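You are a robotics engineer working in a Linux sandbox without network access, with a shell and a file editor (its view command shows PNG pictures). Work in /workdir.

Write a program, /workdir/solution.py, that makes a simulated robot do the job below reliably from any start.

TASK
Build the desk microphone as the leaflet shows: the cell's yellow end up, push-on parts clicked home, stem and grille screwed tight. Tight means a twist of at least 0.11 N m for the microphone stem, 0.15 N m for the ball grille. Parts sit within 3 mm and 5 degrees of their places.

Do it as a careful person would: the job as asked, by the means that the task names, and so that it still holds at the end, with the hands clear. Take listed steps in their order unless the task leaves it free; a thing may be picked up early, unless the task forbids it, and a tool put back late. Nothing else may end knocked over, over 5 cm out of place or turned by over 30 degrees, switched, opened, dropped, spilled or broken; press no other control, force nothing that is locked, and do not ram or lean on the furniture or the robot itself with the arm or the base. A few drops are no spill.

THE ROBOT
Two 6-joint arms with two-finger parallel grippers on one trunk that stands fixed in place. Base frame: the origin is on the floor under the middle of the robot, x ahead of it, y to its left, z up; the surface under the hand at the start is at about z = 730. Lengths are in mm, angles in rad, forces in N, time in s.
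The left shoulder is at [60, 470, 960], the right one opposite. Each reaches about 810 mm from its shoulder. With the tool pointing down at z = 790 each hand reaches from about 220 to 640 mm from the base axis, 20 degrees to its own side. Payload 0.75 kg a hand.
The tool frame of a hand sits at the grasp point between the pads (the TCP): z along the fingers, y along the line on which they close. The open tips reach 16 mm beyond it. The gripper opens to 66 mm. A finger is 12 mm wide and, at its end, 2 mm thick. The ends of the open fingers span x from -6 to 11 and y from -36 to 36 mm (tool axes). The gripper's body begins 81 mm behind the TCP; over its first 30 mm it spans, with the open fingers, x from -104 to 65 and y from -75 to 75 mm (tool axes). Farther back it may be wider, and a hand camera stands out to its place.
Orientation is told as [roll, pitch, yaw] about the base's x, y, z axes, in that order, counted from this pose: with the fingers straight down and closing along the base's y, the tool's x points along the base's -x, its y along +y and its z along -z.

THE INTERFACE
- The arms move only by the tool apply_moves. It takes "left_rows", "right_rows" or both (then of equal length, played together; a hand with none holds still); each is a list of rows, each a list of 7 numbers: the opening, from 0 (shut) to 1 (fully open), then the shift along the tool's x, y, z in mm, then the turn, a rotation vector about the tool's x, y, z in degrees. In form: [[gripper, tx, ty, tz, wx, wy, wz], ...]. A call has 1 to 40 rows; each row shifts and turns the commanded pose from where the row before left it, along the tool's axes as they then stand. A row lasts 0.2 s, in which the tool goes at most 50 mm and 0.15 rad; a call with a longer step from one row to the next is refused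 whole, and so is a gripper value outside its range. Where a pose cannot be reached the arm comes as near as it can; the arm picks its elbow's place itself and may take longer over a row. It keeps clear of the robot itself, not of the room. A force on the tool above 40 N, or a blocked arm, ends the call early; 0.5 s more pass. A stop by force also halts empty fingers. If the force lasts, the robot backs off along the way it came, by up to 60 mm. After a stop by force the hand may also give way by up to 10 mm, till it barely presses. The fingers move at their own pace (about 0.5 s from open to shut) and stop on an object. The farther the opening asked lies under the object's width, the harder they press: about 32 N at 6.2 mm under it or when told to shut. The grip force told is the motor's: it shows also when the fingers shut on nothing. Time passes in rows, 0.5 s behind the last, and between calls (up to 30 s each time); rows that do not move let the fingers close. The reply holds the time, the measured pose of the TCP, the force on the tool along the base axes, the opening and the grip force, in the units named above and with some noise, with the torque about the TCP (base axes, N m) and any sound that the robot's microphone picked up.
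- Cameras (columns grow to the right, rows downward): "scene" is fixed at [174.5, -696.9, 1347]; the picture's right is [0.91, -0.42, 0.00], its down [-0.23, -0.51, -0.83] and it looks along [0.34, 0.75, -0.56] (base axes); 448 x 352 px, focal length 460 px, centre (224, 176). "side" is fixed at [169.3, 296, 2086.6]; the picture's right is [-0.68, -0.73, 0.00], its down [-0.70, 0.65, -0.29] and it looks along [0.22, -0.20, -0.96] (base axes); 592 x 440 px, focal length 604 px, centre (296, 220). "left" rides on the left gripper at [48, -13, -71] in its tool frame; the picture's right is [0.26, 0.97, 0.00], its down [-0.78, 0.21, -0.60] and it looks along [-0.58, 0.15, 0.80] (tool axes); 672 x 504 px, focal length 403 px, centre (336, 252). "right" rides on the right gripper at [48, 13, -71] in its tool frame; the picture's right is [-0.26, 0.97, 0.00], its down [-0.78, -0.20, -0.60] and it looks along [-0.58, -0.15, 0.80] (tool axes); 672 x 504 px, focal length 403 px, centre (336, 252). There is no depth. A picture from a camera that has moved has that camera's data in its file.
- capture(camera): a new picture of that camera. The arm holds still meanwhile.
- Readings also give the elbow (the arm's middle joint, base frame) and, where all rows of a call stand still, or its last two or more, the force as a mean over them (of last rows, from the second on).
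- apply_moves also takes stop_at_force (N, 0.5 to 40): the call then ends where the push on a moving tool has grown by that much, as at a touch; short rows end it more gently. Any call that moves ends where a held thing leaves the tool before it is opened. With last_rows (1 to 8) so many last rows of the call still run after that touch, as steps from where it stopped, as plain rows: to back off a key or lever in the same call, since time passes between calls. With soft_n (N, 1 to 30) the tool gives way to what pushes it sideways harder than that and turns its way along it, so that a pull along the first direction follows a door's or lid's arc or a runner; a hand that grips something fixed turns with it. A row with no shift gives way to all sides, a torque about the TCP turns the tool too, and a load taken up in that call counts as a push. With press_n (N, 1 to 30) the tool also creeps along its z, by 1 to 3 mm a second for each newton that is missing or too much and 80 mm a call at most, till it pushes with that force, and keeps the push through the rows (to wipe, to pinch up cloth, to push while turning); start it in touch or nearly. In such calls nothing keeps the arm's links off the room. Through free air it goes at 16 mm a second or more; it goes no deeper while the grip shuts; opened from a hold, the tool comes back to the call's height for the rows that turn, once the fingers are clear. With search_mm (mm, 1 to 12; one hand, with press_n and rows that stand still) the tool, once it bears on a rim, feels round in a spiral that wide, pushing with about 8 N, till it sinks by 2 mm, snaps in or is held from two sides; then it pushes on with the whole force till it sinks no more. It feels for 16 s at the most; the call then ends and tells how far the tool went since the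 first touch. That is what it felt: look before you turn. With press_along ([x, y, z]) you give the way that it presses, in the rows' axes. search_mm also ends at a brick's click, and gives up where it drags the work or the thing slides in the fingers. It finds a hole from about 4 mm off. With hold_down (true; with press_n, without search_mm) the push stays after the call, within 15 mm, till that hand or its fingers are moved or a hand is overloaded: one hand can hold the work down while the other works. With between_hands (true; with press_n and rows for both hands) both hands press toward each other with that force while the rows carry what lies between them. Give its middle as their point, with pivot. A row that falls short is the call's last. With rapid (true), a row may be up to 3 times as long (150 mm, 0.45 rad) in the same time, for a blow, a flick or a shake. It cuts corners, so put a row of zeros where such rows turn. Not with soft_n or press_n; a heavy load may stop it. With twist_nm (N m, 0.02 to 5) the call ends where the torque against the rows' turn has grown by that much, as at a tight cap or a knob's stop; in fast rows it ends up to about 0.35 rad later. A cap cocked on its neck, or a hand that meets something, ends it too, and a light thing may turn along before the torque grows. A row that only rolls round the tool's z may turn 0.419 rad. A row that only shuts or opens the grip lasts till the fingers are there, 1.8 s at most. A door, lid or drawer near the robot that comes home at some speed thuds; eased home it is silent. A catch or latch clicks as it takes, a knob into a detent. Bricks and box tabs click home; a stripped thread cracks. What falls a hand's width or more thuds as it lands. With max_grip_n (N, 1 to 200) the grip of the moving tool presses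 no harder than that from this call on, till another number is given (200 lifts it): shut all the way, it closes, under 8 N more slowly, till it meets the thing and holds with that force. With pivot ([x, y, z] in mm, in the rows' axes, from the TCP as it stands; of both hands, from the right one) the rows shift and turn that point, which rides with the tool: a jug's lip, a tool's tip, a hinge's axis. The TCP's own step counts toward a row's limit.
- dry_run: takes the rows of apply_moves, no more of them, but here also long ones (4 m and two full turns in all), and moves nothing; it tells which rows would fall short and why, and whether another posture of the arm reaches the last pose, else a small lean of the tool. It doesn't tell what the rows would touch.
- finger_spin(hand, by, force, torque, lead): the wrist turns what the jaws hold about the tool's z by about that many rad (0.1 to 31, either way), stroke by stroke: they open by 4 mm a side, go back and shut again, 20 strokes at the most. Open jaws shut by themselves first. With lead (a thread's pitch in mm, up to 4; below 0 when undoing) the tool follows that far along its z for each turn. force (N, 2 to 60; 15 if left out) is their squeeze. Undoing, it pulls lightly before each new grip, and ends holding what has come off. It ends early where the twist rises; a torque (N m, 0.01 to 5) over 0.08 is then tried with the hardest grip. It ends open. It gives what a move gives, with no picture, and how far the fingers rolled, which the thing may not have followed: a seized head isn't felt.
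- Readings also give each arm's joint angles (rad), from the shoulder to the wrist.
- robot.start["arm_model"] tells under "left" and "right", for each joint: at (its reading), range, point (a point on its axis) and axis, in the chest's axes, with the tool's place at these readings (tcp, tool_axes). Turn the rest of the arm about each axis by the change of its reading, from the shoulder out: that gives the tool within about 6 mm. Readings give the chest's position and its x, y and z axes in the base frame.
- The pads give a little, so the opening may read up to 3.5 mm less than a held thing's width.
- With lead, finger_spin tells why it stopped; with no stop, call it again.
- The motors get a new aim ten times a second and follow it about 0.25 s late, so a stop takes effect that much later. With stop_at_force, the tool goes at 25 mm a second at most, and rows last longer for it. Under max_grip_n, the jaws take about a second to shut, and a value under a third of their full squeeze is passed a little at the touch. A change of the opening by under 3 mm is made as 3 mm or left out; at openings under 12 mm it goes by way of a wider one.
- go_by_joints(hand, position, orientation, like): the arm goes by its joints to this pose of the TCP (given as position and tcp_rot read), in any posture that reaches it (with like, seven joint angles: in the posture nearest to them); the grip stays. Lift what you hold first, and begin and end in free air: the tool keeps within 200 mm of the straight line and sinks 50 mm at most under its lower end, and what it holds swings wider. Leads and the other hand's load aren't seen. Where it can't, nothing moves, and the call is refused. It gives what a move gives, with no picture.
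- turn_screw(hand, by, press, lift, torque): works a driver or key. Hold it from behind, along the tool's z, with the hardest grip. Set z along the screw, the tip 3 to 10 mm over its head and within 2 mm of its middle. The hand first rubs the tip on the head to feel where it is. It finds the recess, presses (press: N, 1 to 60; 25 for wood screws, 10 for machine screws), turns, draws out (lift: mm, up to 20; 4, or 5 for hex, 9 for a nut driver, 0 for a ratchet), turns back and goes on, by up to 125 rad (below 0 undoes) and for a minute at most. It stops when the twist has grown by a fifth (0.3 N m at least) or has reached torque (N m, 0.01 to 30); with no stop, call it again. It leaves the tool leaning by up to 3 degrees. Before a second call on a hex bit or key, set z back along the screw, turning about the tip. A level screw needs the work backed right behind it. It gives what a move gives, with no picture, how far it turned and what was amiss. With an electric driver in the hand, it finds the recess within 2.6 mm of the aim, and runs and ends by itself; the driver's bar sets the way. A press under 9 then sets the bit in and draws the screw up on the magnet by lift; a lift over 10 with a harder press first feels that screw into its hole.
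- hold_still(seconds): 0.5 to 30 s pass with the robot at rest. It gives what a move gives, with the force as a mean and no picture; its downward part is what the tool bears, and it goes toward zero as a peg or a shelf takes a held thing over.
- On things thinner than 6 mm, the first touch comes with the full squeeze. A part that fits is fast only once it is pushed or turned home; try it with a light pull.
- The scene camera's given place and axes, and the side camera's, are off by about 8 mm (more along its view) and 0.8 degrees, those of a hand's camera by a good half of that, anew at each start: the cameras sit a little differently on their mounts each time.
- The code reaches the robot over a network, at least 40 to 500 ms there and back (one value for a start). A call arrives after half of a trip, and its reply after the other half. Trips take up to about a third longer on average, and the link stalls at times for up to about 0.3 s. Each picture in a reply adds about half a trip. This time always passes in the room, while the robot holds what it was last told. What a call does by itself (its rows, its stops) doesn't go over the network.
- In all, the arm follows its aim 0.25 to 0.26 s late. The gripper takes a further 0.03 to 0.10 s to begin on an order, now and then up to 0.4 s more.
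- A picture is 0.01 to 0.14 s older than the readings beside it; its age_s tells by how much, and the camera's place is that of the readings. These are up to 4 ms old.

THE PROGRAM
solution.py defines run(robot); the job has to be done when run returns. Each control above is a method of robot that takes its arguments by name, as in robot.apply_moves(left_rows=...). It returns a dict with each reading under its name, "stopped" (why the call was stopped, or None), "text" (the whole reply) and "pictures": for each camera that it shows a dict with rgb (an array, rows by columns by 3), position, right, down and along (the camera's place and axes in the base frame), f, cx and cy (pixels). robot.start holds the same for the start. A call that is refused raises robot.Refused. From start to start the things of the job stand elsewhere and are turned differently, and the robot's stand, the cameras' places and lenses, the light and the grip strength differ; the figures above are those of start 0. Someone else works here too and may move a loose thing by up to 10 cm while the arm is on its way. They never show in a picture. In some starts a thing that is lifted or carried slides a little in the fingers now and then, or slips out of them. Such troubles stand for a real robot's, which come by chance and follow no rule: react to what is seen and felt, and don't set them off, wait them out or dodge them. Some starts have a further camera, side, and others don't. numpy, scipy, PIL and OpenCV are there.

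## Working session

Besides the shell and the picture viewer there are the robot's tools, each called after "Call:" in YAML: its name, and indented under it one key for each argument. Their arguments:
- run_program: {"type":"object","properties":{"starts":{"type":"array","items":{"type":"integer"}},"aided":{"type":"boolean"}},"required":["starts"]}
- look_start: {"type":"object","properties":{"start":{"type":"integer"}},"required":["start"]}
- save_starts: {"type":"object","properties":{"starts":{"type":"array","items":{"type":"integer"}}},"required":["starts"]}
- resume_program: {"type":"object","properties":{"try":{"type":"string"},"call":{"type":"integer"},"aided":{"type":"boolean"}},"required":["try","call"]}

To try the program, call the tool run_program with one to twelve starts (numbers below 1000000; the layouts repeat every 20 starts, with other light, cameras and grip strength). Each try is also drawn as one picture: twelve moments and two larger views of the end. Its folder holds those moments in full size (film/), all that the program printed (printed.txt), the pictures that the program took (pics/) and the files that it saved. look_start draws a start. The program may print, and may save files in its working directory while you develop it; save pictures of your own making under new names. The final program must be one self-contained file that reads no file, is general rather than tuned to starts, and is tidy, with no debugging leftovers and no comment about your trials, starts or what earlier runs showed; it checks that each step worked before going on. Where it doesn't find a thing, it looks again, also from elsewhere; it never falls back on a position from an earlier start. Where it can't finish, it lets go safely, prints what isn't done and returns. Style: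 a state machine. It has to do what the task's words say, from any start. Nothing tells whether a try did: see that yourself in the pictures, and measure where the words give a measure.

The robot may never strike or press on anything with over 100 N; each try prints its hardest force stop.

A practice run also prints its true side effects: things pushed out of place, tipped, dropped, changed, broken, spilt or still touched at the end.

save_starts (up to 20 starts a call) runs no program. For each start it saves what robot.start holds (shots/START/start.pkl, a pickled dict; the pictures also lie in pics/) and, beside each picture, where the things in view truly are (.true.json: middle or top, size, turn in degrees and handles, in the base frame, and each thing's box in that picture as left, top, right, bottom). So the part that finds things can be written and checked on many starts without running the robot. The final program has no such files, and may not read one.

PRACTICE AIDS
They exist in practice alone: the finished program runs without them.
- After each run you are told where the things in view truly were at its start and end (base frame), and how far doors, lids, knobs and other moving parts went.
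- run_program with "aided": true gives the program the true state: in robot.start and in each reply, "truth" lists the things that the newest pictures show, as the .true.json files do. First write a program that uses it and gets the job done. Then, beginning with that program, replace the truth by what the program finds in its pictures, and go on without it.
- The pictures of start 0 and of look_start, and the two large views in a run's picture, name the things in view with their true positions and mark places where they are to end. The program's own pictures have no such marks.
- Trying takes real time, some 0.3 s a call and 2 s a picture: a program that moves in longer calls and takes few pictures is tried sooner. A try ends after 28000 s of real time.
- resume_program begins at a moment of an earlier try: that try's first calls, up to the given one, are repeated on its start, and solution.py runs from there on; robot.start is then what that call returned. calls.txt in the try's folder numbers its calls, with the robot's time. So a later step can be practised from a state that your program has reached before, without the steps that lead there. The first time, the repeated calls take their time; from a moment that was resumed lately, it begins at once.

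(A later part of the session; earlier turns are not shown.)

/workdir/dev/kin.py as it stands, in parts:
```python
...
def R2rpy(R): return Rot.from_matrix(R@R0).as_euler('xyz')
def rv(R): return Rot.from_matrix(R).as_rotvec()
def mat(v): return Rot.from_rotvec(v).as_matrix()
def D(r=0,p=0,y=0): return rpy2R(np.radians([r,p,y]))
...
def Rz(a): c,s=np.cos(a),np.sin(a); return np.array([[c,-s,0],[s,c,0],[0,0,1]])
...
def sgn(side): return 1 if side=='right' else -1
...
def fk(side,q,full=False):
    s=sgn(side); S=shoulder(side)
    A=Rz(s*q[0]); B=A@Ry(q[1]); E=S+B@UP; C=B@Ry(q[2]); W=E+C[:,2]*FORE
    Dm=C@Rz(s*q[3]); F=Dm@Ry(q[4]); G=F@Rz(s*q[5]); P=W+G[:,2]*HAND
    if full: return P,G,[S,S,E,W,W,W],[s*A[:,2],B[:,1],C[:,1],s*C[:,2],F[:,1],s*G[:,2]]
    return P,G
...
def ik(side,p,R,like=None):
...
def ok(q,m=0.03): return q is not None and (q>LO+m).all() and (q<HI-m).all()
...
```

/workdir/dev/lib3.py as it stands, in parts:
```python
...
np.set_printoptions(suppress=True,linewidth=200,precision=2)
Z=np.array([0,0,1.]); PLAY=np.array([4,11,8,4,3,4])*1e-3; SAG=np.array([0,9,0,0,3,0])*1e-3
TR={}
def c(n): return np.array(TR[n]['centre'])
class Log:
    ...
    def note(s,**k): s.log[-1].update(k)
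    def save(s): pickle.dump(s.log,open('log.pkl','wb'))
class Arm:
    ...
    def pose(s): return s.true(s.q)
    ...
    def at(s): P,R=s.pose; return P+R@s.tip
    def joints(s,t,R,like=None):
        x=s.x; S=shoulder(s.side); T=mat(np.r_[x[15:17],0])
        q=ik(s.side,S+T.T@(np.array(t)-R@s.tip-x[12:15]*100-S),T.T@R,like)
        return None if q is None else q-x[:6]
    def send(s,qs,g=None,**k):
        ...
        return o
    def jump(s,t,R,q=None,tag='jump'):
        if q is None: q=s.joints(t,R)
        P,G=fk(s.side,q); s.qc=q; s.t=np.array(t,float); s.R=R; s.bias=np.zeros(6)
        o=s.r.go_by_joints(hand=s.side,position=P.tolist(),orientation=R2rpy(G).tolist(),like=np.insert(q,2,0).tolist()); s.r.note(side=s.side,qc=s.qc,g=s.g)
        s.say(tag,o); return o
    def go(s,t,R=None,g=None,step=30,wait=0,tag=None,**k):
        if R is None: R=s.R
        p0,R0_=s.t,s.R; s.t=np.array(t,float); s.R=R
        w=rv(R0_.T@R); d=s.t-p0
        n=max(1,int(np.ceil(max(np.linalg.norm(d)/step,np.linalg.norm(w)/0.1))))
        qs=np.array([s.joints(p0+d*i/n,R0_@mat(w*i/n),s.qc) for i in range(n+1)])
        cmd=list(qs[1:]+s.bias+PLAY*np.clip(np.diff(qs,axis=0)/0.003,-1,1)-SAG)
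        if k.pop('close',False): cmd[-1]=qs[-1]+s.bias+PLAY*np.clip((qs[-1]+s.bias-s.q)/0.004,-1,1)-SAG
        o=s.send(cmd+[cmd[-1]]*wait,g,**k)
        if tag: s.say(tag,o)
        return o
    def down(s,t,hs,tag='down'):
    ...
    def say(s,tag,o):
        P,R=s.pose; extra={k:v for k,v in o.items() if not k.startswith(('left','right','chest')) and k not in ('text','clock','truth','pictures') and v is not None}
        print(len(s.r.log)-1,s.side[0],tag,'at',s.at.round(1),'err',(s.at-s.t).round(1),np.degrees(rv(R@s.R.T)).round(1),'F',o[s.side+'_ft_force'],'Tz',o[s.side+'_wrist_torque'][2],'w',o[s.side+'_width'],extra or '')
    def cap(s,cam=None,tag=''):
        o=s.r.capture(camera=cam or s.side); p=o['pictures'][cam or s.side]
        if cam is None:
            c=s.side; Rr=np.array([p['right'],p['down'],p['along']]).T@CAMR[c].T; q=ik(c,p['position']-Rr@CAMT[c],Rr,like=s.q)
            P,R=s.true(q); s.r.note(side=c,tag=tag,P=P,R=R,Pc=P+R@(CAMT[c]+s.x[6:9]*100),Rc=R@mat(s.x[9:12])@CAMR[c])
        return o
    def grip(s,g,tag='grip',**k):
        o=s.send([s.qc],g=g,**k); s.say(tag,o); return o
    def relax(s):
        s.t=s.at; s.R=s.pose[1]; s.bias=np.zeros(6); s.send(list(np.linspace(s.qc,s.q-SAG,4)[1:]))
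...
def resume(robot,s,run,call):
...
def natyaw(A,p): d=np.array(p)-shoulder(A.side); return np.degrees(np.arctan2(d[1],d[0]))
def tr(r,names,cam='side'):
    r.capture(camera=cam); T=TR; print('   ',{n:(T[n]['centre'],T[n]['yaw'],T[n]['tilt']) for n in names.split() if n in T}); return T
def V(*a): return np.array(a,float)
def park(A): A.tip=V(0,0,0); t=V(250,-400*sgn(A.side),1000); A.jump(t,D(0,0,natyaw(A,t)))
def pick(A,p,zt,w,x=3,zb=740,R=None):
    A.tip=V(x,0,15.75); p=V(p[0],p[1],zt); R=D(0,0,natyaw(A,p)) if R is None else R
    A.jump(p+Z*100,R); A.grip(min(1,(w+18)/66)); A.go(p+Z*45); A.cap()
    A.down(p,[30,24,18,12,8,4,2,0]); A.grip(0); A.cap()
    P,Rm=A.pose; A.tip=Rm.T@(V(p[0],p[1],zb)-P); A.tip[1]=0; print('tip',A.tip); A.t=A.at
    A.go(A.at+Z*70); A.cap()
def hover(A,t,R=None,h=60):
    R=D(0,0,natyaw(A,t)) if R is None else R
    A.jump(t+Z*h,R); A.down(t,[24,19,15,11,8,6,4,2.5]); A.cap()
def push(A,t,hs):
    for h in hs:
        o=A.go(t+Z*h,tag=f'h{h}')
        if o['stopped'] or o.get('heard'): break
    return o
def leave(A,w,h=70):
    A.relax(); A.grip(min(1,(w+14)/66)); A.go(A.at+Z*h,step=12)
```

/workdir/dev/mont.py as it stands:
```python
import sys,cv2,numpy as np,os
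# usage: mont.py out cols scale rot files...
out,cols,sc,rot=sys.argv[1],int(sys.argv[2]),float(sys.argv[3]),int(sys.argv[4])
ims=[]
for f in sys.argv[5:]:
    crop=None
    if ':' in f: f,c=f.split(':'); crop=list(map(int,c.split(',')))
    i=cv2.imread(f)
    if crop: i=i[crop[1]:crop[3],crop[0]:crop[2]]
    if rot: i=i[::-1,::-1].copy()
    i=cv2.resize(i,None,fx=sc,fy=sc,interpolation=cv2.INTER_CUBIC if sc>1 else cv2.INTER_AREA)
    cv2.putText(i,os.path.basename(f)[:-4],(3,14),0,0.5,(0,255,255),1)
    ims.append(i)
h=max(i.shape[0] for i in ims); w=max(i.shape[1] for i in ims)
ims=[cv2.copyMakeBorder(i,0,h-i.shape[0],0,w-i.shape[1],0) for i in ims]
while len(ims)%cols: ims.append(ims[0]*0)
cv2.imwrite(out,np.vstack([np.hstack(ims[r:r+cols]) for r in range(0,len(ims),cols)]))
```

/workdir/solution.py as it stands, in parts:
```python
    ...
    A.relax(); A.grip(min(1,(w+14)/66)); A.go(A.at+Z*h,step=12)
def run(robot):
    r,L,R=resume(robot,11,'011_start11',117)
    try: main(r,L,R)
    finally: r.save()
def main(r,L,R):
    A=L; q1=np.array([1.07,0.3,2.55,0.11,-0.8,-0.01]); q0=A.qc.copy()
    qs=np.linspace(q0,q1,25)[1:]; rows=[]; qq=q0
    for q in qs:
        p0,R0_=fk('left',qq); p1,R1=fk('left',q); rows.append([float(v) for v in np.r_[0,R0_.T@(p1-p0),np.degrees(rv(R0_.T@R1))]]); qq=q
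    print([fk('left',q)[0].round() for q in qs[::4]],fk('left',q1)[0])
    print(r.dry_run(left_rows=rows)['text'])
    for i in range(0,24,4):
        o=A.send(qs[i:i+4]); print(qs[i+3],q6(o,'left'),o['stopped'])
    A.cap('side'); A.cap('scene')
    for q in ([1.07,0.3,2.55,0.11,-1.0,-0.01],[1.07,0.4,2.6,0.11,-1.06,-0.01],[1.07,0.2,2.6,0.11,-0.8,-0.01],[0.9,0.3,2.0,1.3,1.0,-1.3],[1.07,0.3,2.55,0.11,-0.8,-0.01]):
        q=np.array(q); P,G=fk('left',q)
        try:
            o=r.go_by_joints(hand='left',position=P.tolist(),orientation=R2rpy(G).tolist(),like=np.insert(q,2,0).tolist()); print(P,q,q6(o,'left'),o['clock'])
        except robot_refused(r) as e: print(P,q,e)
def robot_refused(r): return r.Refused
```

View /workdir/v/a.png

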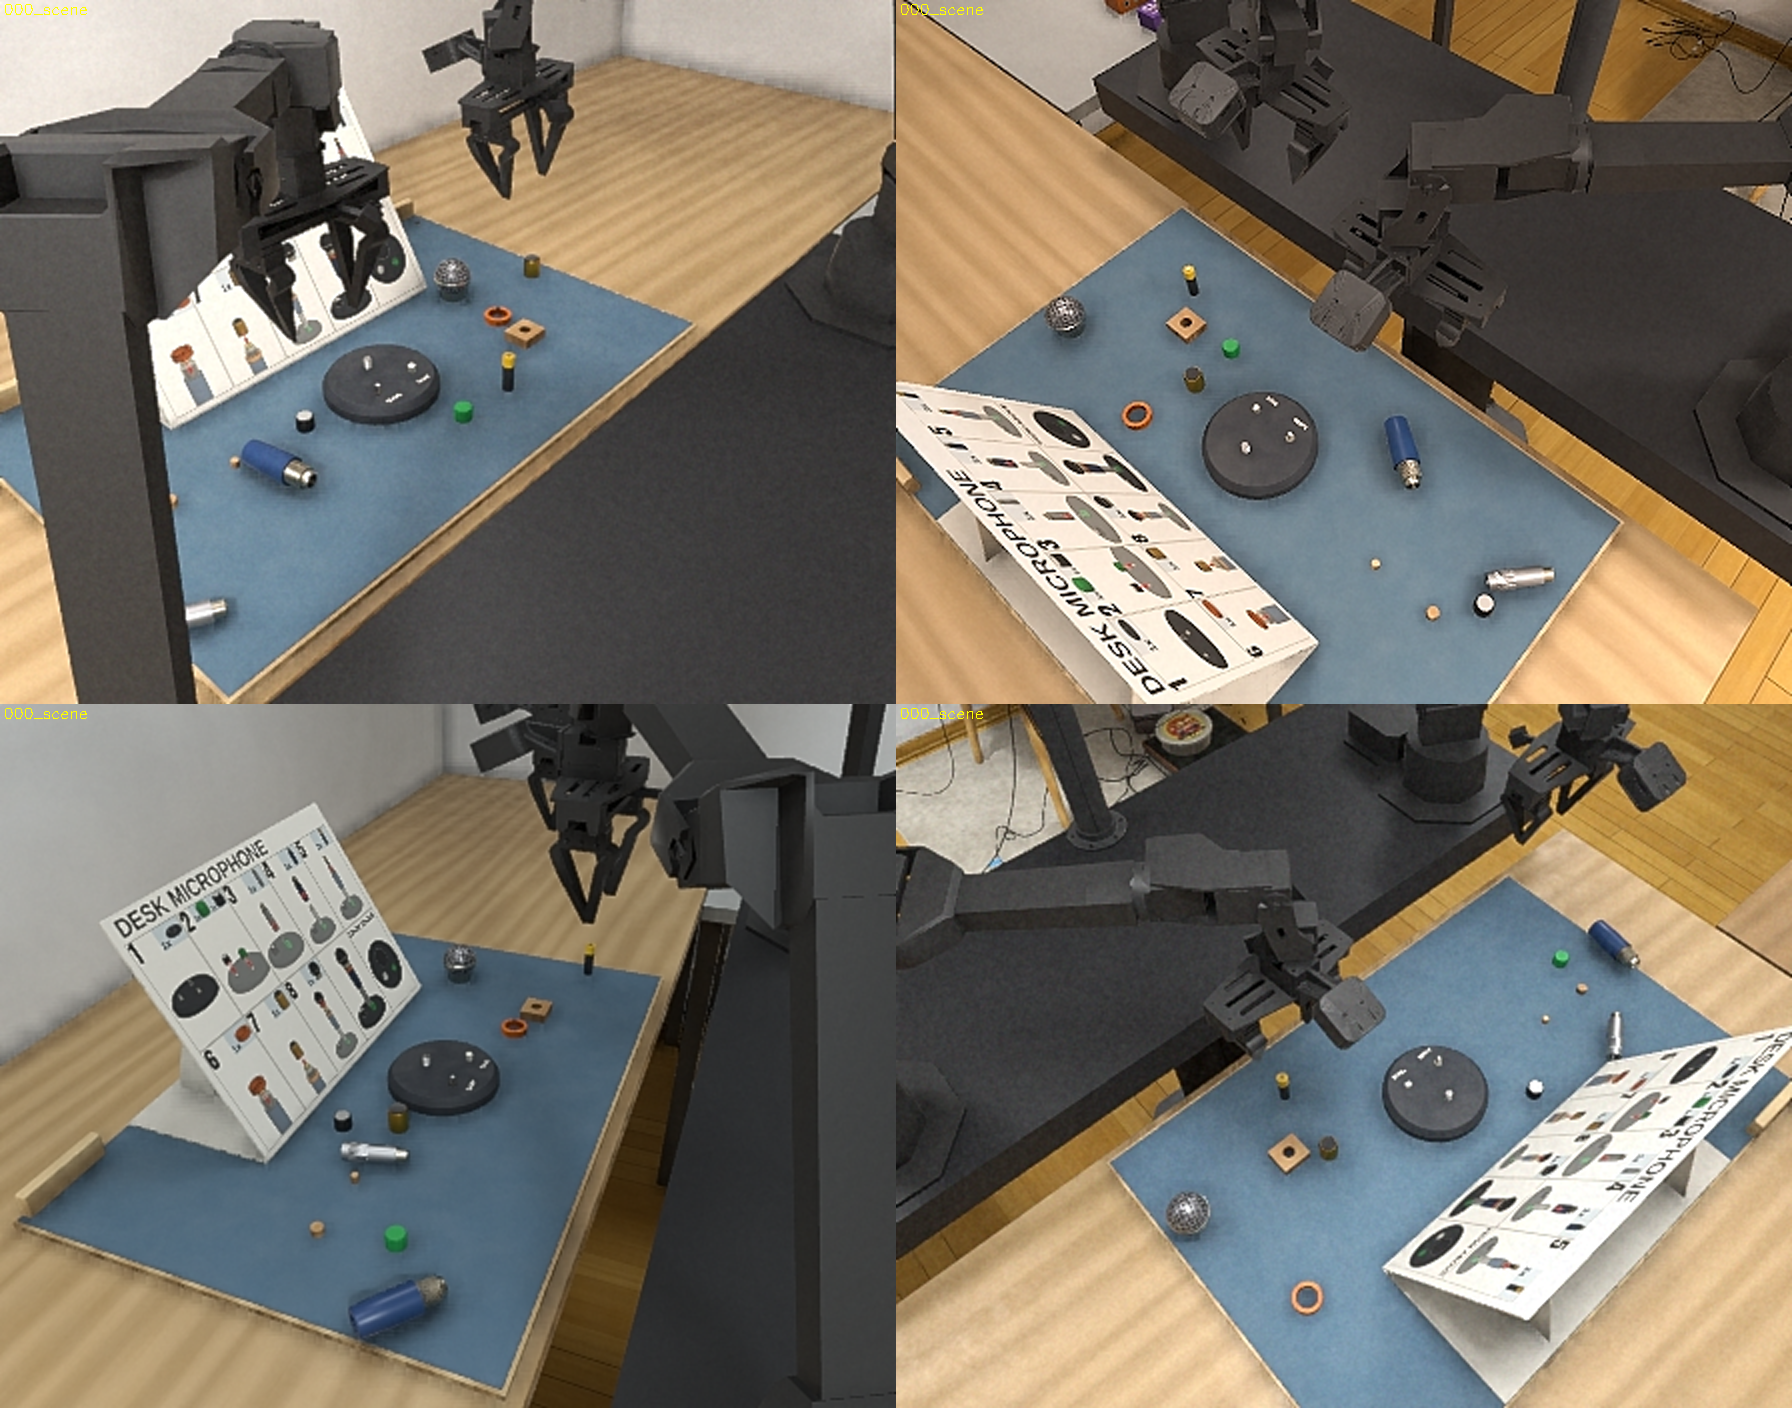

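```bash
cd /workdir; python - <<'E'
s=open('dev/lib3.py').read()
a=s.index("    def jump("); b=s.index("    def go(s,t")
s=s[:a]+'''    def jump(s,t,R,q=None,tag='jump'):
        if q is None: q=s.joints(t,R)
        s.t=np.array(t,float); s.R=R; s.bias=np.zeros(6); q=q-SAG
        for n in range(2,200):
            qs=np.linspace(s.qc,q,n); F=[fk(s.side,a) for a in qs]
            if all(np.linalg.norm(a[0]-b[0])<35 and np.linalg.norm(rv(a[1].T@b[1]))<0.12 for a,b in zip(F,F[1:])): break
        o=s.send(list(qs[1:])); s.say(tag,o); return o
    def sync(s):
        q=s.q; P,G=fk(s.side,q); s.bias=np.zeros(6); s.t=s.at; s.R=s.pose[1]
        try: s.r.go_by_joints(hand=s.side,position=P.tolist(),orientation=R2rpy(G).tolist(),like=np.insert(q,2,0).tolist())
        except s.r.Refused as e: print('sync refused',e)
        s.qc=q; s.r.note(side=s.side,qc=s.qc,g=s.g)
'''+s[b:]
open('dev/lib3.py','w').write(s)
open('dev/x_7.py','w').write('''def run(robot):
    r,L,R=resume(robot,11,'011_start11',117)
    try: main(r,L,R)
    finally: r.save()
def lift(A,c0,yaw,rad,length,h,phi=25):
    a=Rz(np.radians(yaw))@V(1,0,0); g=V(c0[0],c0[1],740+rad)+a*(h-length/2)
    Rg=D(0,phi,yaw); A.tip=V(2,0,8)
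    print('grasp q',A.joints(g,Rg))
    A.jump(g+Z*100,Rg); A.grip((2*rad+20)/66); A.go(g+Z*50); A.cap(); A.down(g,[30,24,18,12,8,4,2,0]); A.grip(0); A.cap()
    P,Rm=A.pose; A.tip=Rm.T@(g-a*h-P); A.tip[1]=0; A.t=A.at; A.go(A.at+Z*120); A.cap()
    return a,Rm
def stand(A,a,Rm,rad,spot):
    Rs=mat(np.cross(a,Z)*np.pi/2)@Rm; best=[]
    for y in range(0,360,10):
        Rr=Rz(np.radians(y))@Rs
        q=A.joints(spot,Rr,like=np.array([0,0,0,0,1,0]))
        if ok(q,0.2) and abs(q[4])>0.45 and q[2]>0.6: best.append((abs(q[3])+0.2*abs(q[5]),y,q))
    _,y,q=min(best); Rr=Rz(np.radians(y))@Rs; print(y,q)
    A.jump(spot+Z*90,Rr,A.joints(spot+Z*90,Rr,q)); A.cap(); A.down(spot,[24,18,12,8,5,3]); push(A,spot,[1,-1,-3]); A.cap()
    A.relax(); A.grip((2*rad+20)/66); A.cap(); A.go(A.at+Z*90,step=10); A.cap()
def main(r,L,R):
    a=Rz(np.radians(169))@V(1,0,0); Rm=L.pose[1]; L.tip=V(2,0,8)-Rm.T@a*50; L.t=L.at
    stand(L,a,Rm,10.5,V(390,130,740)); park(L); tr(r,'stem barrel')
    pick(L,c('stem'),785,21,x=0)
    b=c('base')*[1,1,0]; t=b+Rz(np.radians(TR['base']['yaw']+90))@V(22,0,0)+Z*776
    hover(L,t); push(L,t,[0,-2,-4,-6,-8,-10]); L.cap(); tr(r,'stem base')
''')
E
cat dev/kin.py dev/lib3.py dev/x_7.py > solution.py
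```

```text
(no output)
```

Call:
resume_program:
  try: "011_start11"
  call: 117
  aided: true

```text
start 11: the program ran to its end; ended at 179 s after 53 calls; force stops 0; side effects: mic stem is still touched; picture: runs/013_start11/film.png
truly, at the start (base frame, mm): microphone cell middle [466.0, -96.0, 765.0], turned 103.0 degrees; channel colour ring middle [497.0, -271.0, 745.0], turned 168.0 degrees; gain wheel knob middle [333.0, 108.0, 748.0], turned -64.0 degrees; talk button cap middle [298.0, 245.0, 748.0], turned 142.0 degrees; microphone stem middle [379.0, 137.0, 750.0], turned 169.0 degrees; microphone barrel middle [412.0, 305.0, 756.0], turned 50.0 degrees; ball grille middle [306.0, -217.0, 768.0], turned -7.0 degrees; microphone capsule middle [518.0, -322.0, 753.0], turned -51.0 degrees; microphone base middle [423.0, 0.0, 758.0], turned -90.0 degrees; microphone work board middle [478.0, 0.0, 750.0], turned -90.0 degrees; microphone leaflet middle [642.0, 0.0, 873.0], turned -90.0 degrees
truly, at the end (base frame, mm): microphone cell middle [466.0, -96.0, 765.0], turned 103.0 degrees; channel colour ring middle [497.0, -271.0, 745.0], turned 168.0 degrees; gain wheel knob middle [271.0, -3.0, 774.0], turned -89.0 degrees; talk button cap middle [290.0, -55.0, 773.0], turned 125.0 degrees; microphone stem middle [324.0, -13.0, 805.0], turned 107.0 degrees; microphone barrel middle [424.0, 295.0, 756.0], turned -40.0 degrees; ball grille middle [306.0, -217.0, 768.0], turned -7.0 degrees; microphone capsule middle [518.0, -322.0, 753.0], turned -51.0 degrees; microphone base middle [303.0, -21.0, 758.0], turned -70.0 degrees; microphone work board middle [478.0, 0.0, 750.0], turned -90.0 degrees; microphone leaflet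 middle [642.0, 0.0, 873.0], turned -90.0 degrees
150 [ 0.87  0.62  2.28  0.1  -0.89 -0.04]
118 l jump at [387.3 130.1 829.2] err [-2.7  0.1 -0.8] [ 0.7 -0.1 -0.5] F [-0.4, -0.7, 1.9] Tz -0.03 w 19.4 
125 l down at [389.3 129.8 740.8] err [-0.7 -0.2 -2.2] [ 0.2  0.2 -0.3] F [-2.2, 0.1, 2.1] Tz 0.04 w 19.4 
126 l h1 at [389.4 129.8 740.5] err [-0.6 -0.2 -0.5] [ 0.2  0.2 -0.3] F [-2.0, 1.3, 2.7] Tz 0.0 w 19.4 
127 l h-1 at [390.8 128.6 739.5] err [ 0.8 -1.4  0.5] [ 0.  -0.  -0.3] F [-2.9, 0.9, 3.6] Tz -0.04 w 19.4 
128 l h-3 at [391.9 128.8 739.6] err [ 1.9 -1.2  2.6] [-0.2 -0.3 -0. ] F [-2.2, 1.6, 5.2] Tz -0.04 w 19.4 
131 l grip at [391.4 129.1 738.5] err [-0.5  0.3 -1.1] [0.1 0.2 0.1] F [1.0, 0.0, 0.1] Tz -0.02 w 41.4 
135 l jump at [245.2 399.5 992.7] err [-4.8 -0.5 -7.3] [ 0.2  0.7 -0.5] F [0.1, 0.3, -2.2] Tz -0.06 w 41.4 
    {'stem': ([392.0, 127.0, 776.0], 123.0, 0), 'barrel': ([424.0, 295.0, 756.0], -40.0, 90)}
137 l jump at [387.7 131.6 881.2] err [-4.3  4.6 -3.8] [0.5 0.6 0.3] F [-3.7, 4.2, 0.4] Tz 0.0 w 41.4 
138 l grip at [389.6 130.3 880.7] err [-2.4  3.3 -4.3] [0.6 0.5 0.2] F [-5.0, 5.2, -0.3] Tz 0.0 w 38.4 
148 l down at [392.9 125.8 785.3] err [ 0.9 -1.2  0.3] [-0.5 -0.4  0.1] F [-1.8, 0.9, 1.6] Tz 0.0 w 38.4 
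149 l grip at [393.3 125.7 785.2] err [ 1.3 -1.3  0.2] [-0.5 -0.6  0. ] F [0.8, 0.4, 2.9] Tz 0.03 w 19.4 
tip [ 2.38  0.   60.88]
153 l jump at [318.  -10.4 832.1] err [-5.6  3.  -3.9] [ 0.8  0.4 -0.3] F [-4.4, 8.6, -1.0] Tz -0.05 w 19.4 
161 l down at [325.3 -13.7 776. ] err [ 1.7 -0.2 -2.5] [-0.1 -0.6 -0.2] F [-1.2, 1.2, -0.8] Tz -0.02 w 19.4 
163 l h0 at [323.7 -12.8 774.7] err [-0.   0.7 -1.3] [ 0.1 -0.4 -0.2] F [0.3, -0.5, -0.8] Tz -0.01 w 19.4 
164 l h-2 at [323.9 -12.7 774.6] err [0.2 0.8 0.6] [ 0.1 -0.4 -0.2] F [0.0, 1.9, 1.5] Tz 0.0 w 19.4 
165 l h-4 at [324.3 -13.5 773.7] err [ 0.6 -0.   1.7] [-0.1 -0.5 -0.2] F [-0.9, 1.5, 1.1] Tz -0.01 w 19.4 
166 l h-6 at [324.2 -13.4 771.6] err [0.5 0.1 1.6] [-0.  -0.4 -0.2] F [-1.2, 1.8, 0.8] Tz -0.01 w 19.4 
167 l h-8 at [324.2 -13.5 769.5] err [0.6 0.  1.5] [ 0.  -0.4 -0.2] F [-1.6, 1.5, 1.0] Tz 0.0 w 19.4 
168 l h-10 at [324.5 -12.8 768.4] err [0.8 0.7 2.4] [ 0.1 -0.4 -0.2] F [-2.7, 4.5, 4.1] Tz -0.01 w 19.4 
    {'stem': ([324.0, -13.0, 805.0], 107.0, 0), 'base': ([303.0, -21.0, 758.0], -70.0, 0)}
```

```bash
cd /workdir; tail -4 runs/013_start11/calls.txt; python dev/mont.py v/a.png 3 0.9 1 $(ls runs/013_start11/pics/*left.png | tail -9)
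```

```text
167 177.3 s apply_moves
168 178.3 s apply_moves
169 178.4 s capture
170 178.7 s capture
```

View /workdir/v/a.png

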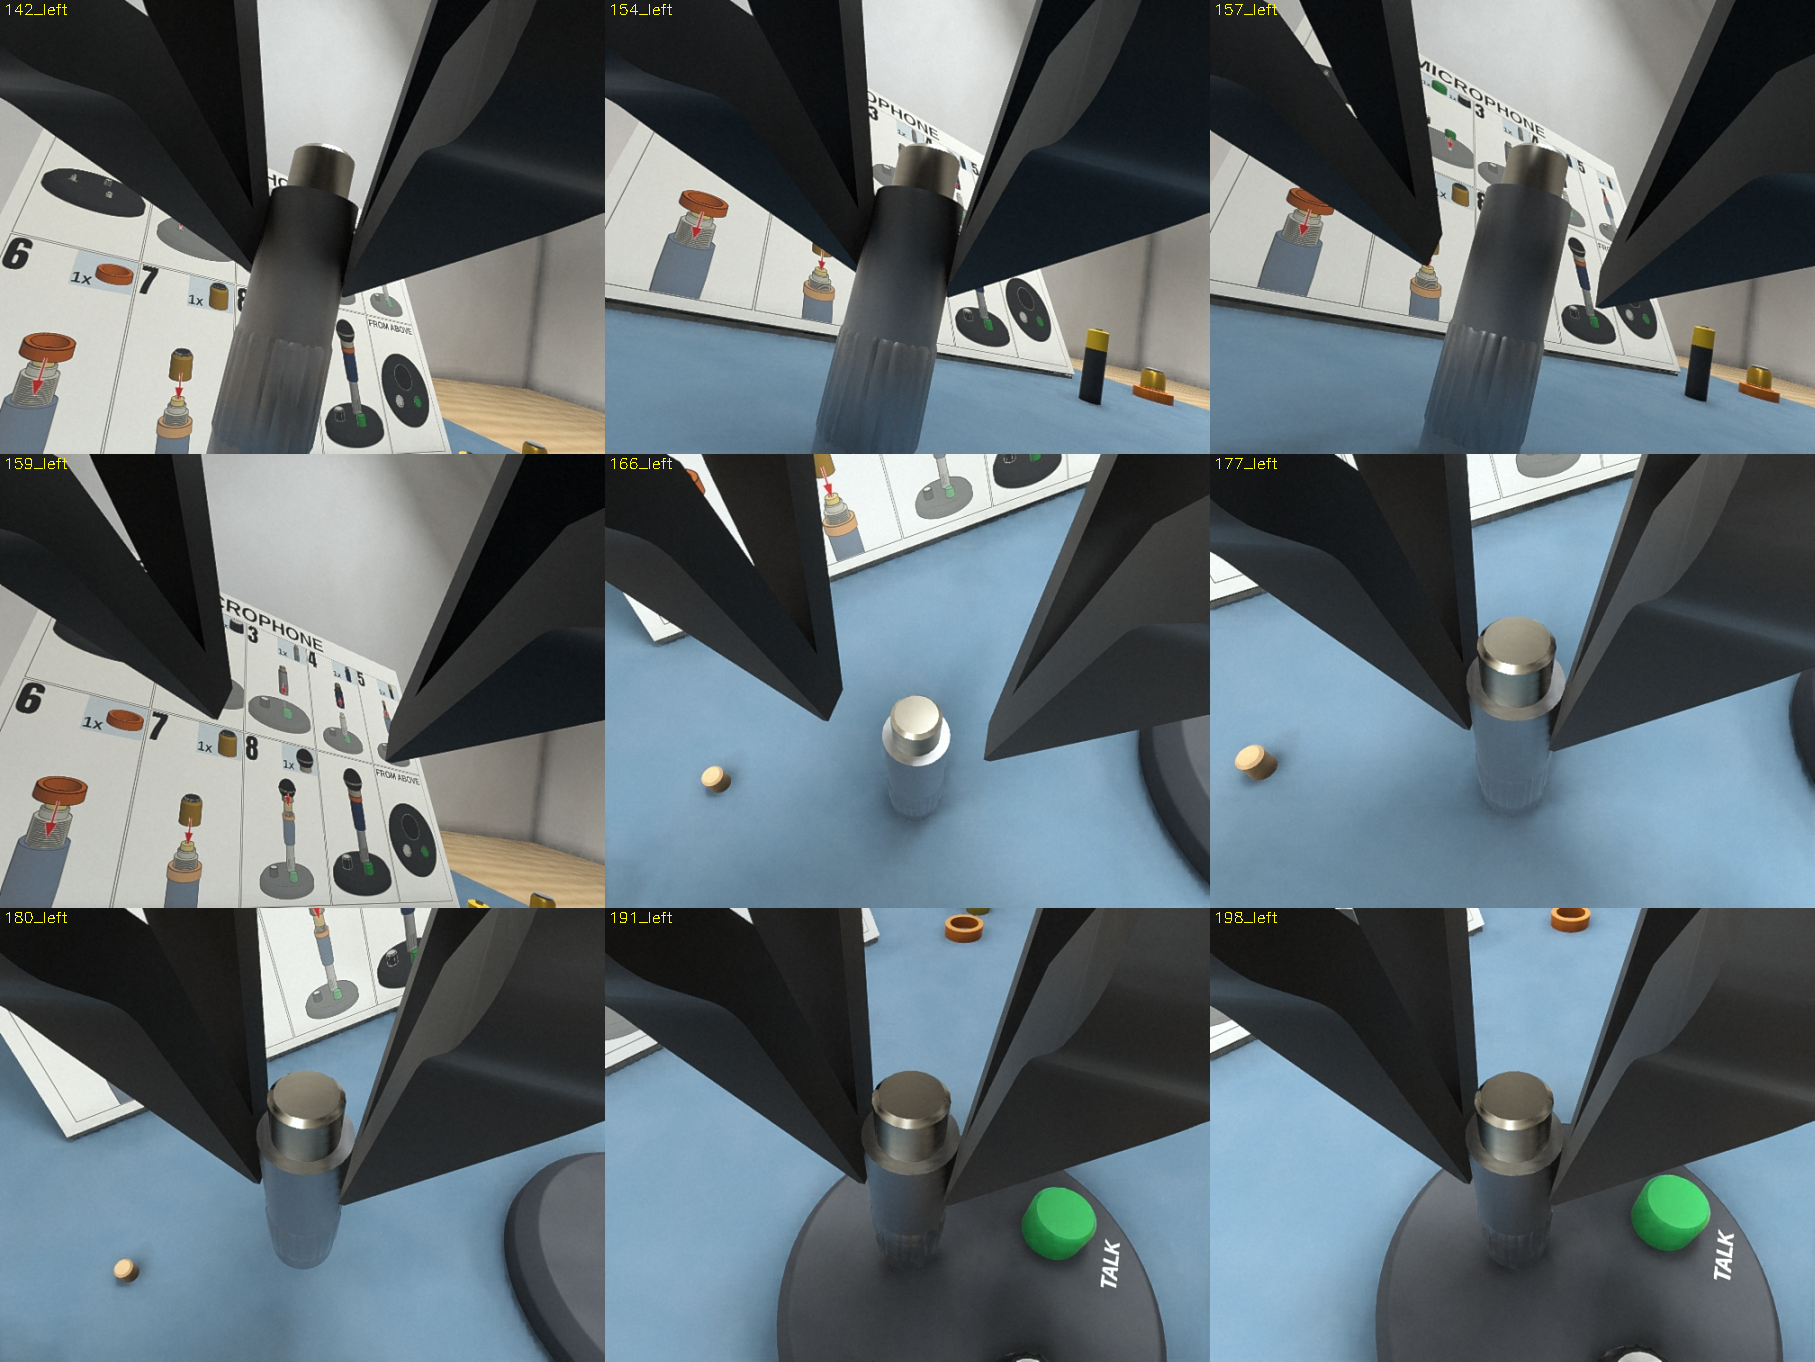

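```bash
cd /workdir; cat > dev/x_8.py <<'E'
def run(robot):
    r,L,R=resume(robot,11,'013_start11',170)
    try: main(r,L,R)
    finally: r.save()
def show(A,o,tag):
    A.t=A.at; A.say(tag,o); print('   ',[l for l in o['text'].split('\n') if not l.startswith(('left_','right_','chest','clock'))],'q6',A.q[5])
def main(r,L,R):
    A=L; A.tip=V(0,0,60.9); A.t=A.at
    A.relax(); A.grip(0.45); tr(r,'stem base')
    t=V(323.7,-13.3,A.at[2]); A.R=D(0,0,natyaw(A,t)); A.down(t,[0,0,0,0]); A.cap()
    for i in range(6):
        o=r.finger_spin(hand='left',by=6.28,force=15,torque=0.13,lead=1.5); show(A,o,'spin'); A.cap(); tr(r,'stem base')
E
cat dev/kin.py dev/lib3.py dev/x_8.py > solution.py
```

```text
(no output)
```

Call:
resume_program:
  try: "013_start11"
  call: 170
  aided: true

```text
start 11: the program ran to its end; ended at 549 s after 26 calls; force stops 0; side effects: mic base is still touched; picture: runs/014_start11/film.png
truly, at the start (base frame, mm): microphone cell middle [466.0, -96.0, 765.0], turned 103.0 degrees; channel colour ring middle [497.0, -271.0, 745.0], turned 168.0 degrees; gain wheel knob middle [333.0, 108.0, 748.0], turned -64.0 degrees; talk button cap middle [298.0, 245.0, 748.0], turned 142.0 degrees; microphone stem middle [379.0, 137.0, 750.0], turned 169.0 degrees; microphone barrel middle [412.0, 305.0, 756.0], turned 50.0 degrees; ball grille middle [306.0, -217.0, 768.0], turned -7.0 degrees; microphone capsule middle [518.0, -322.0, 753.0], turned -51.0 degrees; microphone base middle [423.0, 0.0, 758.0], turned -90.0 degrees; microphone work board middle [478.0, 0.0, 750.0], turned -90.0 degrees; microphone leaflet middle [642.0, 0.0, 873.0], turned -90.0 degrees
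truly, at the end (base frame, mm): microphone cell middle [466.0, -96.0, 765.0], turned 103.0 degrees; channel colour ring middle [497.0, -271.0, 745.0], turned 168.0 degrees; gain wheel knob middle [271.0, -3.0, 774.0], turned -89.0 degrees; talk button cap middle [290.0, -56.0, 773.0], turned 125.0 degrees; microphone stem middle [324.0, -14.0, 800.0], turned 128.0 degrees; microphone barrel middle [424.0, 295.0, 756.0], turned -40.0 degrees; ball grille middle [306.0, -217.0, 768.0], turned -7.0 degrees; microphone capsule middle [518.0, -322.0, 753.0], turned -51.0 degrees; microphone base middle [303.0, -22.0, 758.0], turned -70.0 degrees; microphone work board middle [478.0, 0.0, 750.0], turned -90.0 degrees; microphone leaflet middle [642.0, 0.0, 873.0], turned -90.0 degrees
, 1.0] Tz -0.02 w 29.6 
    {'stem': ([324.0, -13.0, 805.0], 107.0, 0), 'base': ([303.0, -21.0, 758.0], -70.0, 0)}
177 l down at [323.1 -11.4 758.8] err [-0.6  1.9 -6.5] [ 0.6 -0.  -0.1] F [1.5, -3.1, 0.1] Tz -0.03 w 29.6 
179 l spin at [326.2 -12.9 724.3] err [0. 0. 0.] [   1.6    0.1 -100.4] F [-0.5, 2.6, 0.1] Tz -0.06 w 65.7 {'fingers rolled': 6.283, 'strokes': 4}
    ['fingers rolled: 6.283', 'strokes: 4'] q6 -1.7426286906716653
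    {'stem': ([324.0, -13.0, 803.0], 107.0, 0), 'base': ([303.0, -21.0, 758.0], -70.0, 0)}
182 l spin at [327.8 -16.1 720.8] err [0. 0. 0.] [   2.6    1.2 -162.8] F [1.4, -2.6, 0.9] Tz -0.01 w 65.7 {'fingers rolled': 5.777, 'strokes': 5}
    ['fingers rolled: 5.777', 'strokes: 5'] q6 -2.820700698840255
    {'stem': ([324.0, -13.0, 802.0], 135.0, 0), 'base': ([303.0, -21.0, 758.0], -70.0, 0)}
185 l spin at [328.6 -17.4 721.6] err [0. 0. 0.] [   2.8    1.  -176.3] F [2.9, -4.9, 0.9] Tz 0.02 w 19.0 {'stopped': 'the arm has no room for the strokes', 'fingers rolled': 0.855, 'strokes': 3}
    ['fingers rolled: 0.855', 'strokes: 3', 'stopped: the arm has no room for the strokes'] q6 -3.0582373594041936
    {'stem': ([324.0, -14.0, 801.0], 84.0, 0), 'base': ([303.0, -21.0, 758.0], -70.0, 0)}
188 l spin at [327.  -12.2 721.3] err [0. 0. 0.] [   2.9    2.4 -176.5] F [-0.7, 0.8, 1.5] Tz -0.04 w 66.1 {'stopped': 'the force on the tool changed by as much as was asked; the commanded pose is now the measured one', 'fingers rolled': 0.698, 'strokes': 1}
    ['stopped: the force on the tool changed by as much as was asked; the commanded pose is now the measured one', 'fingers rolled: 0.698', 'strokes: 1'] q6 -3.0577850687314845
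    {'stem': ([324.0, -14.0, 801.0], 35.0, 0), 'base': ([303.0, -21.0, 758.0], -70.0, 0)}
191 l spin at [335.7  -7.5 721.7] err [0. 0. 0.] [   4.1    2.2 -159.9] F [3.3, -3.6, 2.6] Tz -0.01 w 65.7 {'fingers rolled': 4.485, 'strokes': 3}
    ['fingers rolled: 4.485', 'strokes: 3'] q6 -2.7724555473422257
    {'stem': ([324.0, -14.0, 800.0], 161.0, 0), 'base': ([303.0, -21.0, 758.0], -70.0, 0)}
194 l spin at [330.  -11.4 721. ] err [0. 0. 0.] [   4.5    0.2 -105.9] F [1.1, -3.4, -0.1] Tz -0.02 w 65.7 {'stopped': 'the twist at the wrist rose to the torque asked for', 'fingers rolled': 0.873, 'strokes': 2}
    ['fingers rolled: 0.873', 'strokes: 2', 'stopped: the twist at the wrist rose to the torque asked for'] q6 -1.8097900863396656
    {'stem': ([324.0, -14.0, 800.0], 128.0, 0), 'base': ([303.0, -22.0, 758.0], -70.0, 0)}
```

```bash
cd /workdir; sed -i 's/PLAY=np.array(\[4,11,8,4,3,4\])\*1e-3; SAG=np.array(\[0,9,0,0,3,0\])\*1e-3/PLAY=np.array([3,11,8,4,4,5])*1e-3; SAG=np.array([0,14,9,0,0,0])*1e-3/' dev/lib3.py
cat >> dev/lib3.py <<'E'
def roll(A,to,dz=0,step=0.3,**k):
    q0=A.qc.copy(); n=max(1,int(np.ceil(abs(to-q0[5])/step))); q1=q0.copy()
    if dz:
        P,G=fk(A.side,q0); q1=ik(A.side,P+G[:,2]*dz,G,like=q0)
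    q1[5]=to; rows=[]; o=None
    d=np.degrees((to-q0[5])/n)*sgn(A.side)
    o=A.r.apply_moves(**{A.side+'_rows':[[A.g,0,0,dz/n,0,0,d]]*n},**k); A.qc=q1
    if o['stopped']: A.qc=A.q
    A.r.note(side=A.side,qc=A.qc,g=A.g)
    return o
def rsay(A,o,tag):
    print(len(A.r.log)-1,tag,'at',A.at.round(1),'q6',round(A.q[5],3),'lag',round((A.q[5]-A.qc[5])*1e3),'Tz',o[A.side+'_wrist_torque'][2],'F',o[A.side+'_ft_force'],A.w,o.get('heard') or '',(o['stopped'] or '')[:40])
E
cat > dev/x_9.py <<'E'
def run(robot):
    r,L,R=resume(robot,11,'013_start11',170)
    try: main(r,L,R)
    finally: r.save()
def main(r,L,R):
    A=L; A.tip=V(0,0,60.9); s=sgn(A.side)
    tight=False
    for k in range(6):
        while A.qc[5]*s<2.7 and not tight:
            to=min(A.qc[5]*s+1.5,2.8); o=roll(A,to*s,dz=(to-A.qc[5]*s)/6.28*1.5,step=0.2,twist_nm=0.08); rsay(A,o,'turn')
            tight=bool(o['stopped'])
        tr(r,'stem base','left')
        if tight: break
        A.grip(0.55); o=roll(A,-2.8*s,step=0.4); rsay(A,o,'back'); A.grip(0)
    for k in range(30):
        o=roll(A,A.qc[5]+s*0.02*(1+k//10)); rsay(A,o,'t')
        if k%10==9: tr(r,'stem base','left')
E
cat dev/kin.py dev/lib3.py dev/x_9.py > solution.py
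```

```text
(no output)
```

Call:
resume_program:
  try: "013_start11"
  call: 170
  aided: true

```text
start 11: the program ran to its end; ended at 261 s after 60 calls; force stops 0; side effects: mic stem is still touched; picture: runs/015_start11/film.png
truly, at the start (base frame, mm): microphone cell middle [466.0, -96.0, 765.0], turned 103.0 degrees; channel colour ring middle [497.0, -271.0, 745.0], turned 168.0 degrees; gain wheel knob middle [333.0, 108.0, 748.0], turned -64.0 degrees; talk button cap middle [298.0, 245.0, 748.0], turned 142.0 degrees; microphone stem middle [379.0, 137.0, 750.0], turned 169.0 degrees; microphone barrel middle [412.0, 305.0, 756.0], turned 50.0 degrees; ball grille middle [306.0, -217.0, 768.0], turned -7.0 degrees; microphone capsule middle [518.0, -322.0, 753.0], turned -51.0 degrees; microphone base middle [423.0, 0.0, 758.0], turned -90.0 degrees; microphone work board middle [478.0, 0.0, 750.0], turned -90.0 degrees; microphone leaflet middle [642.0, 0.0, 873.0], turned -90.0 degrees
truly, at the end (base frame, mm): microphone cell middle [466.0, -96.0, 765.0], turned 103.0 degrees; channel colour ring middle [497.0, -271.0, 745.0], turned 168.0 degrees; gain wheel knob middle [271.0, -3.0, 774.0], turned -89.0 degrees; talk button cap middle [290.0, -56.0, 773.0], turned 125.0 degrees; microphone stem middle [324.0, -14.0, 800.0], turned 106.0 degrees; microphone barrel middle [424.0, 295.0, 756.0], turned -40.0 degrees; ball grille middle [306.0, -217.0, 768.0], turned -7.0 degrees; microphone capsule middle [518.0, -322.0, 753.0], turned -51.0 degrees; microphone base middle [303.0, -21.0, 758.0], turned -70.0 degrees; microphone work board middle [478.0, 0.0, 750.0], turned -90.0 degrees; microphone leaflet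 middle [642.0, 0.0, 873.0], turned -90.0 degrees
760.2] q6 -2.195 lag 29 Tz 0.37 F [-1.9, 4.9, -0.6] 19.8  
201 t at [323.6 -13.1 760.2] q6 -2.217 lag 27 Tz 0.33 F [-2.3, 5.0, -0.4] 19.8  
202 t at [323.7 -13.1 760.2] q6 -2.236 lag 28 Tz 0.37 F [-2.0, 3.3, -0.2] 19.8  
203 t at [323.8 -13.  760.2] q6 -2.255 lag 28 Tz 0.31 F [-3.7, 3.8, -0.3] 19.8  
204 t at [323.9 -13.1 760.2] q6 -2.276 lag 28 Tz 0.24 F [-2.2, 4.9, 0.2] 19.8  
205 t at [323.9 -13.  760.2] q6 -2.295 lag 29 Tz 0.32 F [-1.8, 4.7, 0.4] 19.8  
206 t at [323.9 -13.  760.2] q6 -2.316 lag 28 Tz 0.28 F [-2.1, 3.5, -0.2] 19.8  
207 t at [323.9 -13.  760.3] q6 -2.337 lag 26 Tz 0.23 F [-1.8, 3.8, 0.6] 19.8  
    {'stem': ([324.0, -14.0, 800.0], 107.0, 0), 'base': ([303.0, -21.0, 758.0], -70.0, 0)}
209 t at [323.9 -12.9 760.3] q6 -2.376 lag 28 Tz 0.26 F [-2.4, 2.9, -1.0] 19.8  
210 t at [324.  -12.9 760.3] q6 -2.419 lag 25 Tz 0.23 F [-1.6, 2.4, 0.5] 19.8  
211 t at [323.9 -13.  760.3] q6 -2.47 lag 13 Tz 0.15 F [-0.5, 1.6, -0.1] 19.4  
212 t at [324.3 -13.  760.2] q6 -2.504 lag 20 Tz 0.2 F [-1.7, 3.1, -0.2] 19.4  
213 t at [324.5 -12.9 760.2] q6 -2.545 lag 19 Tz 0.25 F [-2.0, 3.2, 0.1] 19.4  
214 t at [324.6 -13.  760.2] q6 -2.577 lag 27 Tz 0.32 F [0.6, -2.1, 1.2] 19.4  
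215 t at [324.9 -13.2 760.2] q6 -2.619 lag 25 Tz 0.38 F [1.4, -4.4, 1.3] 19.4  
216 t at [325.  -13.2 760.1] q6 -2.653 lag 31 Tz 0.44 F [1.2, -3.8, -0.2] 19.4  
217 t at [325.1 -13.6 760.1] q6 -2.695 lag 29 Tz 0.38 F [1.2, -3.8, 1.7] 19.8  
218 t at [325.2 -13.7 760.1] q6 -2.735 lag 29 Tz 0.36 F [1.6, -2.3, 0.6] 19.8  
    {'stem': ([324.0, -14.0, 800.0], 106.0, 0), 'base': ([303.0, -21.0, 758.0], -70.0, 0)}
220 t at [325.4 -14.  760. ] q6 -2.796 lag 28 Tz 0.3 F [4.3, -7.4, 3.1] 19.8  
221 t at [324.9 -13.6 760.1] q6 -2.857 lag 27 Tz 0.25 F [-0.1, 1.2, -0.6] 19.8  
222 t at [324.5 -13.2 760.1] q6 -2.92 lag 24 Tz 0.19 F [-3.3, 6.0, -0.4] 19.8  
223 t at [324.4 -13.1 760.1] q6 -2.99 lag 13 Tz 0.15 F [-0.5, -0.2, -0.6] 19.8  
224 t at [324.4 -13.3 760.2] q6 -3.044 lag 20 Tz 0.22 F [-1.0, 0.3, 1.0] 19.4  
225 t at [324.4 -13.3 760.2] q6 -3.05 lag 74 Tz 0.22 F [0.8, -1.5, 0.4] 19.4  
226 t at [324.7 -13.2 760.2] q6 -3.05 lag 133 Tz 0.1 F [-0.3, 2.3, -1.2] 19.4  
227 t at [325.1 -12.9 760.2] q6 -3.051 lag 193 Tz 0.13 F [2.5, -1.9, 0.7] 19.4  
228 t at [325.4 -12.8 759.9] q6 -3.054 lag 249 Tz 0.17 F [1.8, -3.3, 0.4] 19.4  
229 t at [325.6 -12.7 759.9] q6 -3.054 lag 310 Tz 0.1 F [4.7, -5.9, 3.0] 19.4  
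    {'stem': ([324.0, -14.0, 800.0], 106.0, 0), 'base': ([303.0, -21.0, 758.0], -70.0, 0)}
```

```bash
cd /workdir; head -30 runs/015_start11/printed.txt | cut -c1-190
```

```text
171 turn at [323.1 -14.3 768. ] q6 -1.49 lag 15 Tz 0.1 F [-1.9, 2.1, 8.4] 19.4  
172 turn at [323.2 -11.8 767.3] q6 -2.787 lag 13 Tz 0.12 F [-4.3, 10.0, 8.7] 19.4  
    {'stem': ([324.0, -14.0, 804.0], -54.0, 0), 'base': ([303.0, -21.0, 758.0], -70.0, 0)}
174 l grip at [325.1 -14.2 765.4] err [ -0.2   0.6 -48.2] [   1.1    0.5 -159.6] F [-3.3, 4.9, 1.1] Tz 0.08 w 36.5 
175 back at [325.4 -14.7 764.7] q6 2.792 lag -8 Tz -0.03 F [0.1, 2.0, 1.3] 36.5  
176 l grip at [325.3 -15.2 764.7] err [ -0.   -0.4 -48.8] [ -1.2  -0.2 160.7] F [-0.6, -0.4, 1.9] Tz -0.01 w 19.8 
177 turn at [323.  -13.7 764.3] q6 1.309 lag 9 Tz 0.1 F [-1.4, 2.3, 4.5] 19.8  
178 turn at [324.  -11.2 764. ] q6 -0.188 lag 12 Tz 0.06 F [-4.6, 8.1, 1.8] 19.8  
179 turn at [326.4 -12.5 763.7] q6 -1.682 lag 18 Tz 0.09 F [-0.1, 0.6, 1.6] 19.8  
180 turn at [326.3 -14.8 763.5] q6 -2.783 lag 17 Tz 0.06 F [-3.4, 6.0, 0.2] 19.8  
    {'stem': ([324.0, -14.0, 803.0], -15.0, 0), 'base': ([303.0, -21.0, 758.0], -70.0, 0)}
182 l grip at [327.  -15.2 763.5] err [  1.6  -0.5 -50. ] [   1.2    0.  -159.7] F [0.6, -1.5, -0.2] Tz 0.09 w 36.9 
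183 back at [326.  -15.1 763.1] q6 2.79 lag -10 Tz -0.07 F [2.8, -3.8, 0.6] 36.9  
184 l grip at [325.1 -15.5 762.8] err [ -0.2  -0.7 -50.8] [ -1.1  -0.2 160.8] F [3.2, -4.5, 2.9] Tz -0.08 w 19.8 
185 turn at [322.7 -13.7 762.1] q6 1.316 lag 16 Tz 0.09 F [-1.9, 1.8, 3.5] 19.4  
186 turn at [324.  -11.2 761.9] q6 -0.191 lag 9 Tz 0.05 F [-3.7, 5.2, 0.9] 19.4  
187 turn at [326.8 -12.5 761.6] q6 -1.687 lag 13 Tz 0.11 F [-1.9, 3.8, 0.0] 19.4  
188 turn at [326.4 -14.8 761.4] q6 -2.786 lag 14 Tz 0.04 F [-1.0, 1.9, -0.5] 19.4  
    {'stem': ([324.0, -14.0, 801.0], 30.0, 0), 'base': ([303.0, -21.0, 758.0], -70.0, 0)}
190 l grip at [326.4 -14.1 760.9] err [  1.1   0.7 -52.6] [   1.1    0.4 -159.5] F [3.2, -4.3, 0.5] Tz 0.1 w 36.5 
191 back at [325.  -13.3 761. ] q6 2.796 lag -4 Tz -0.07 F [1.9, -3.1, 0.2] 36.5  
192 l grip at [324.6 -13.  761. ] err [ -0.7   1.7 -52.6] [ -0.8  -0.8 160.7] F [-0.5, 1.3, 0.6] Tz -0.03 w 19.4 
193 turn at [324.6 -13.3 760.7] q6 1.323 lag 23 Tz 0.11 F [-0.4, 0.3, 1.8] 19.4  
194 turn at [324.6 -13.2 760.4] q6 -0.182 lag 18 Tz 0.06 F [-3.4, 7.9, 0.1] 19.4  
195 turn at [324.6 -13.4 759.9] q6 -1.688 lag 12 Tz 0.09 F [-0.4, 1.3, -0.7] 19.4  
196 turn at [323.7 -13.1 760.2] q6 -2.164 lag 0 Tz -0.16 F [-1.8, 4.0, 0.0] 19.8  stopped in row 4 (left hand): the torque
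    {'stem': ([324.0, -14.0, 800.0], 107.0, 0), 'base': ([303.0, -21.0, 758.0], -70.0, 0)}
198 t at [323.6 -13.1 760.1] q6 -2.164 lag 20 Tz 0.19 F [-2.3, 5.1, -0.9] 19.8  
199 t at [323.7 -13.1 760.2] q6 -2.173 lag 30 Tz 0.36 F [-3.8, 4.9, 0.0] 19.8  
200 t at [323.6 -13.1 760.2] q6 -2.195 lag 29 Tz 0.37 F [-1.9, 4.9, -0.6] 19.8  
```

```bash
cd /workdir; python - <<'E'
s=open('dev/x_7.py').read()
a=s.index("def lift("); b=s.index("def main")
open('dev/lib3.py','a').write(s[a:b])
E
cat > dev/x_10.py <<'E'
def run(robot):
    r,L,R=resume(robot,11,'015_start11',200)
    try: main(r,L,R)
    finally: r.save()
def main(r,L,R):
    A=L; A.tip=V(0,0,60.9); A.grip(0.55); A.t=A.at; A.R=A.pose[1]; A.go(A.at+Z*90,step=12); A.sync(); park(L); R.sync()
    a,Rm=lift(L,c('barrel'),230,15.5,87,48)
    stand(L,a,Rm,15.5,V(390,150,740)); park(L); tr(r,'stem barrel')
    pick(L,c('barrel'),800,25,x=3)
    t=V(324,-13.6,836)
    hover(L,t); push(L,t,[0,-2,-4,-6,-8,-10,-12,-15,-18,-21,-24,-27,-30,-34,-38,-42]); L.cap(); tr(r,'stem barrel base')
    leave(L,25); L.cap(); park(L)
E
cat dev/kin.py dev/lib3.py dev/x_10.py > solution.py
```

```text
(no output)
```

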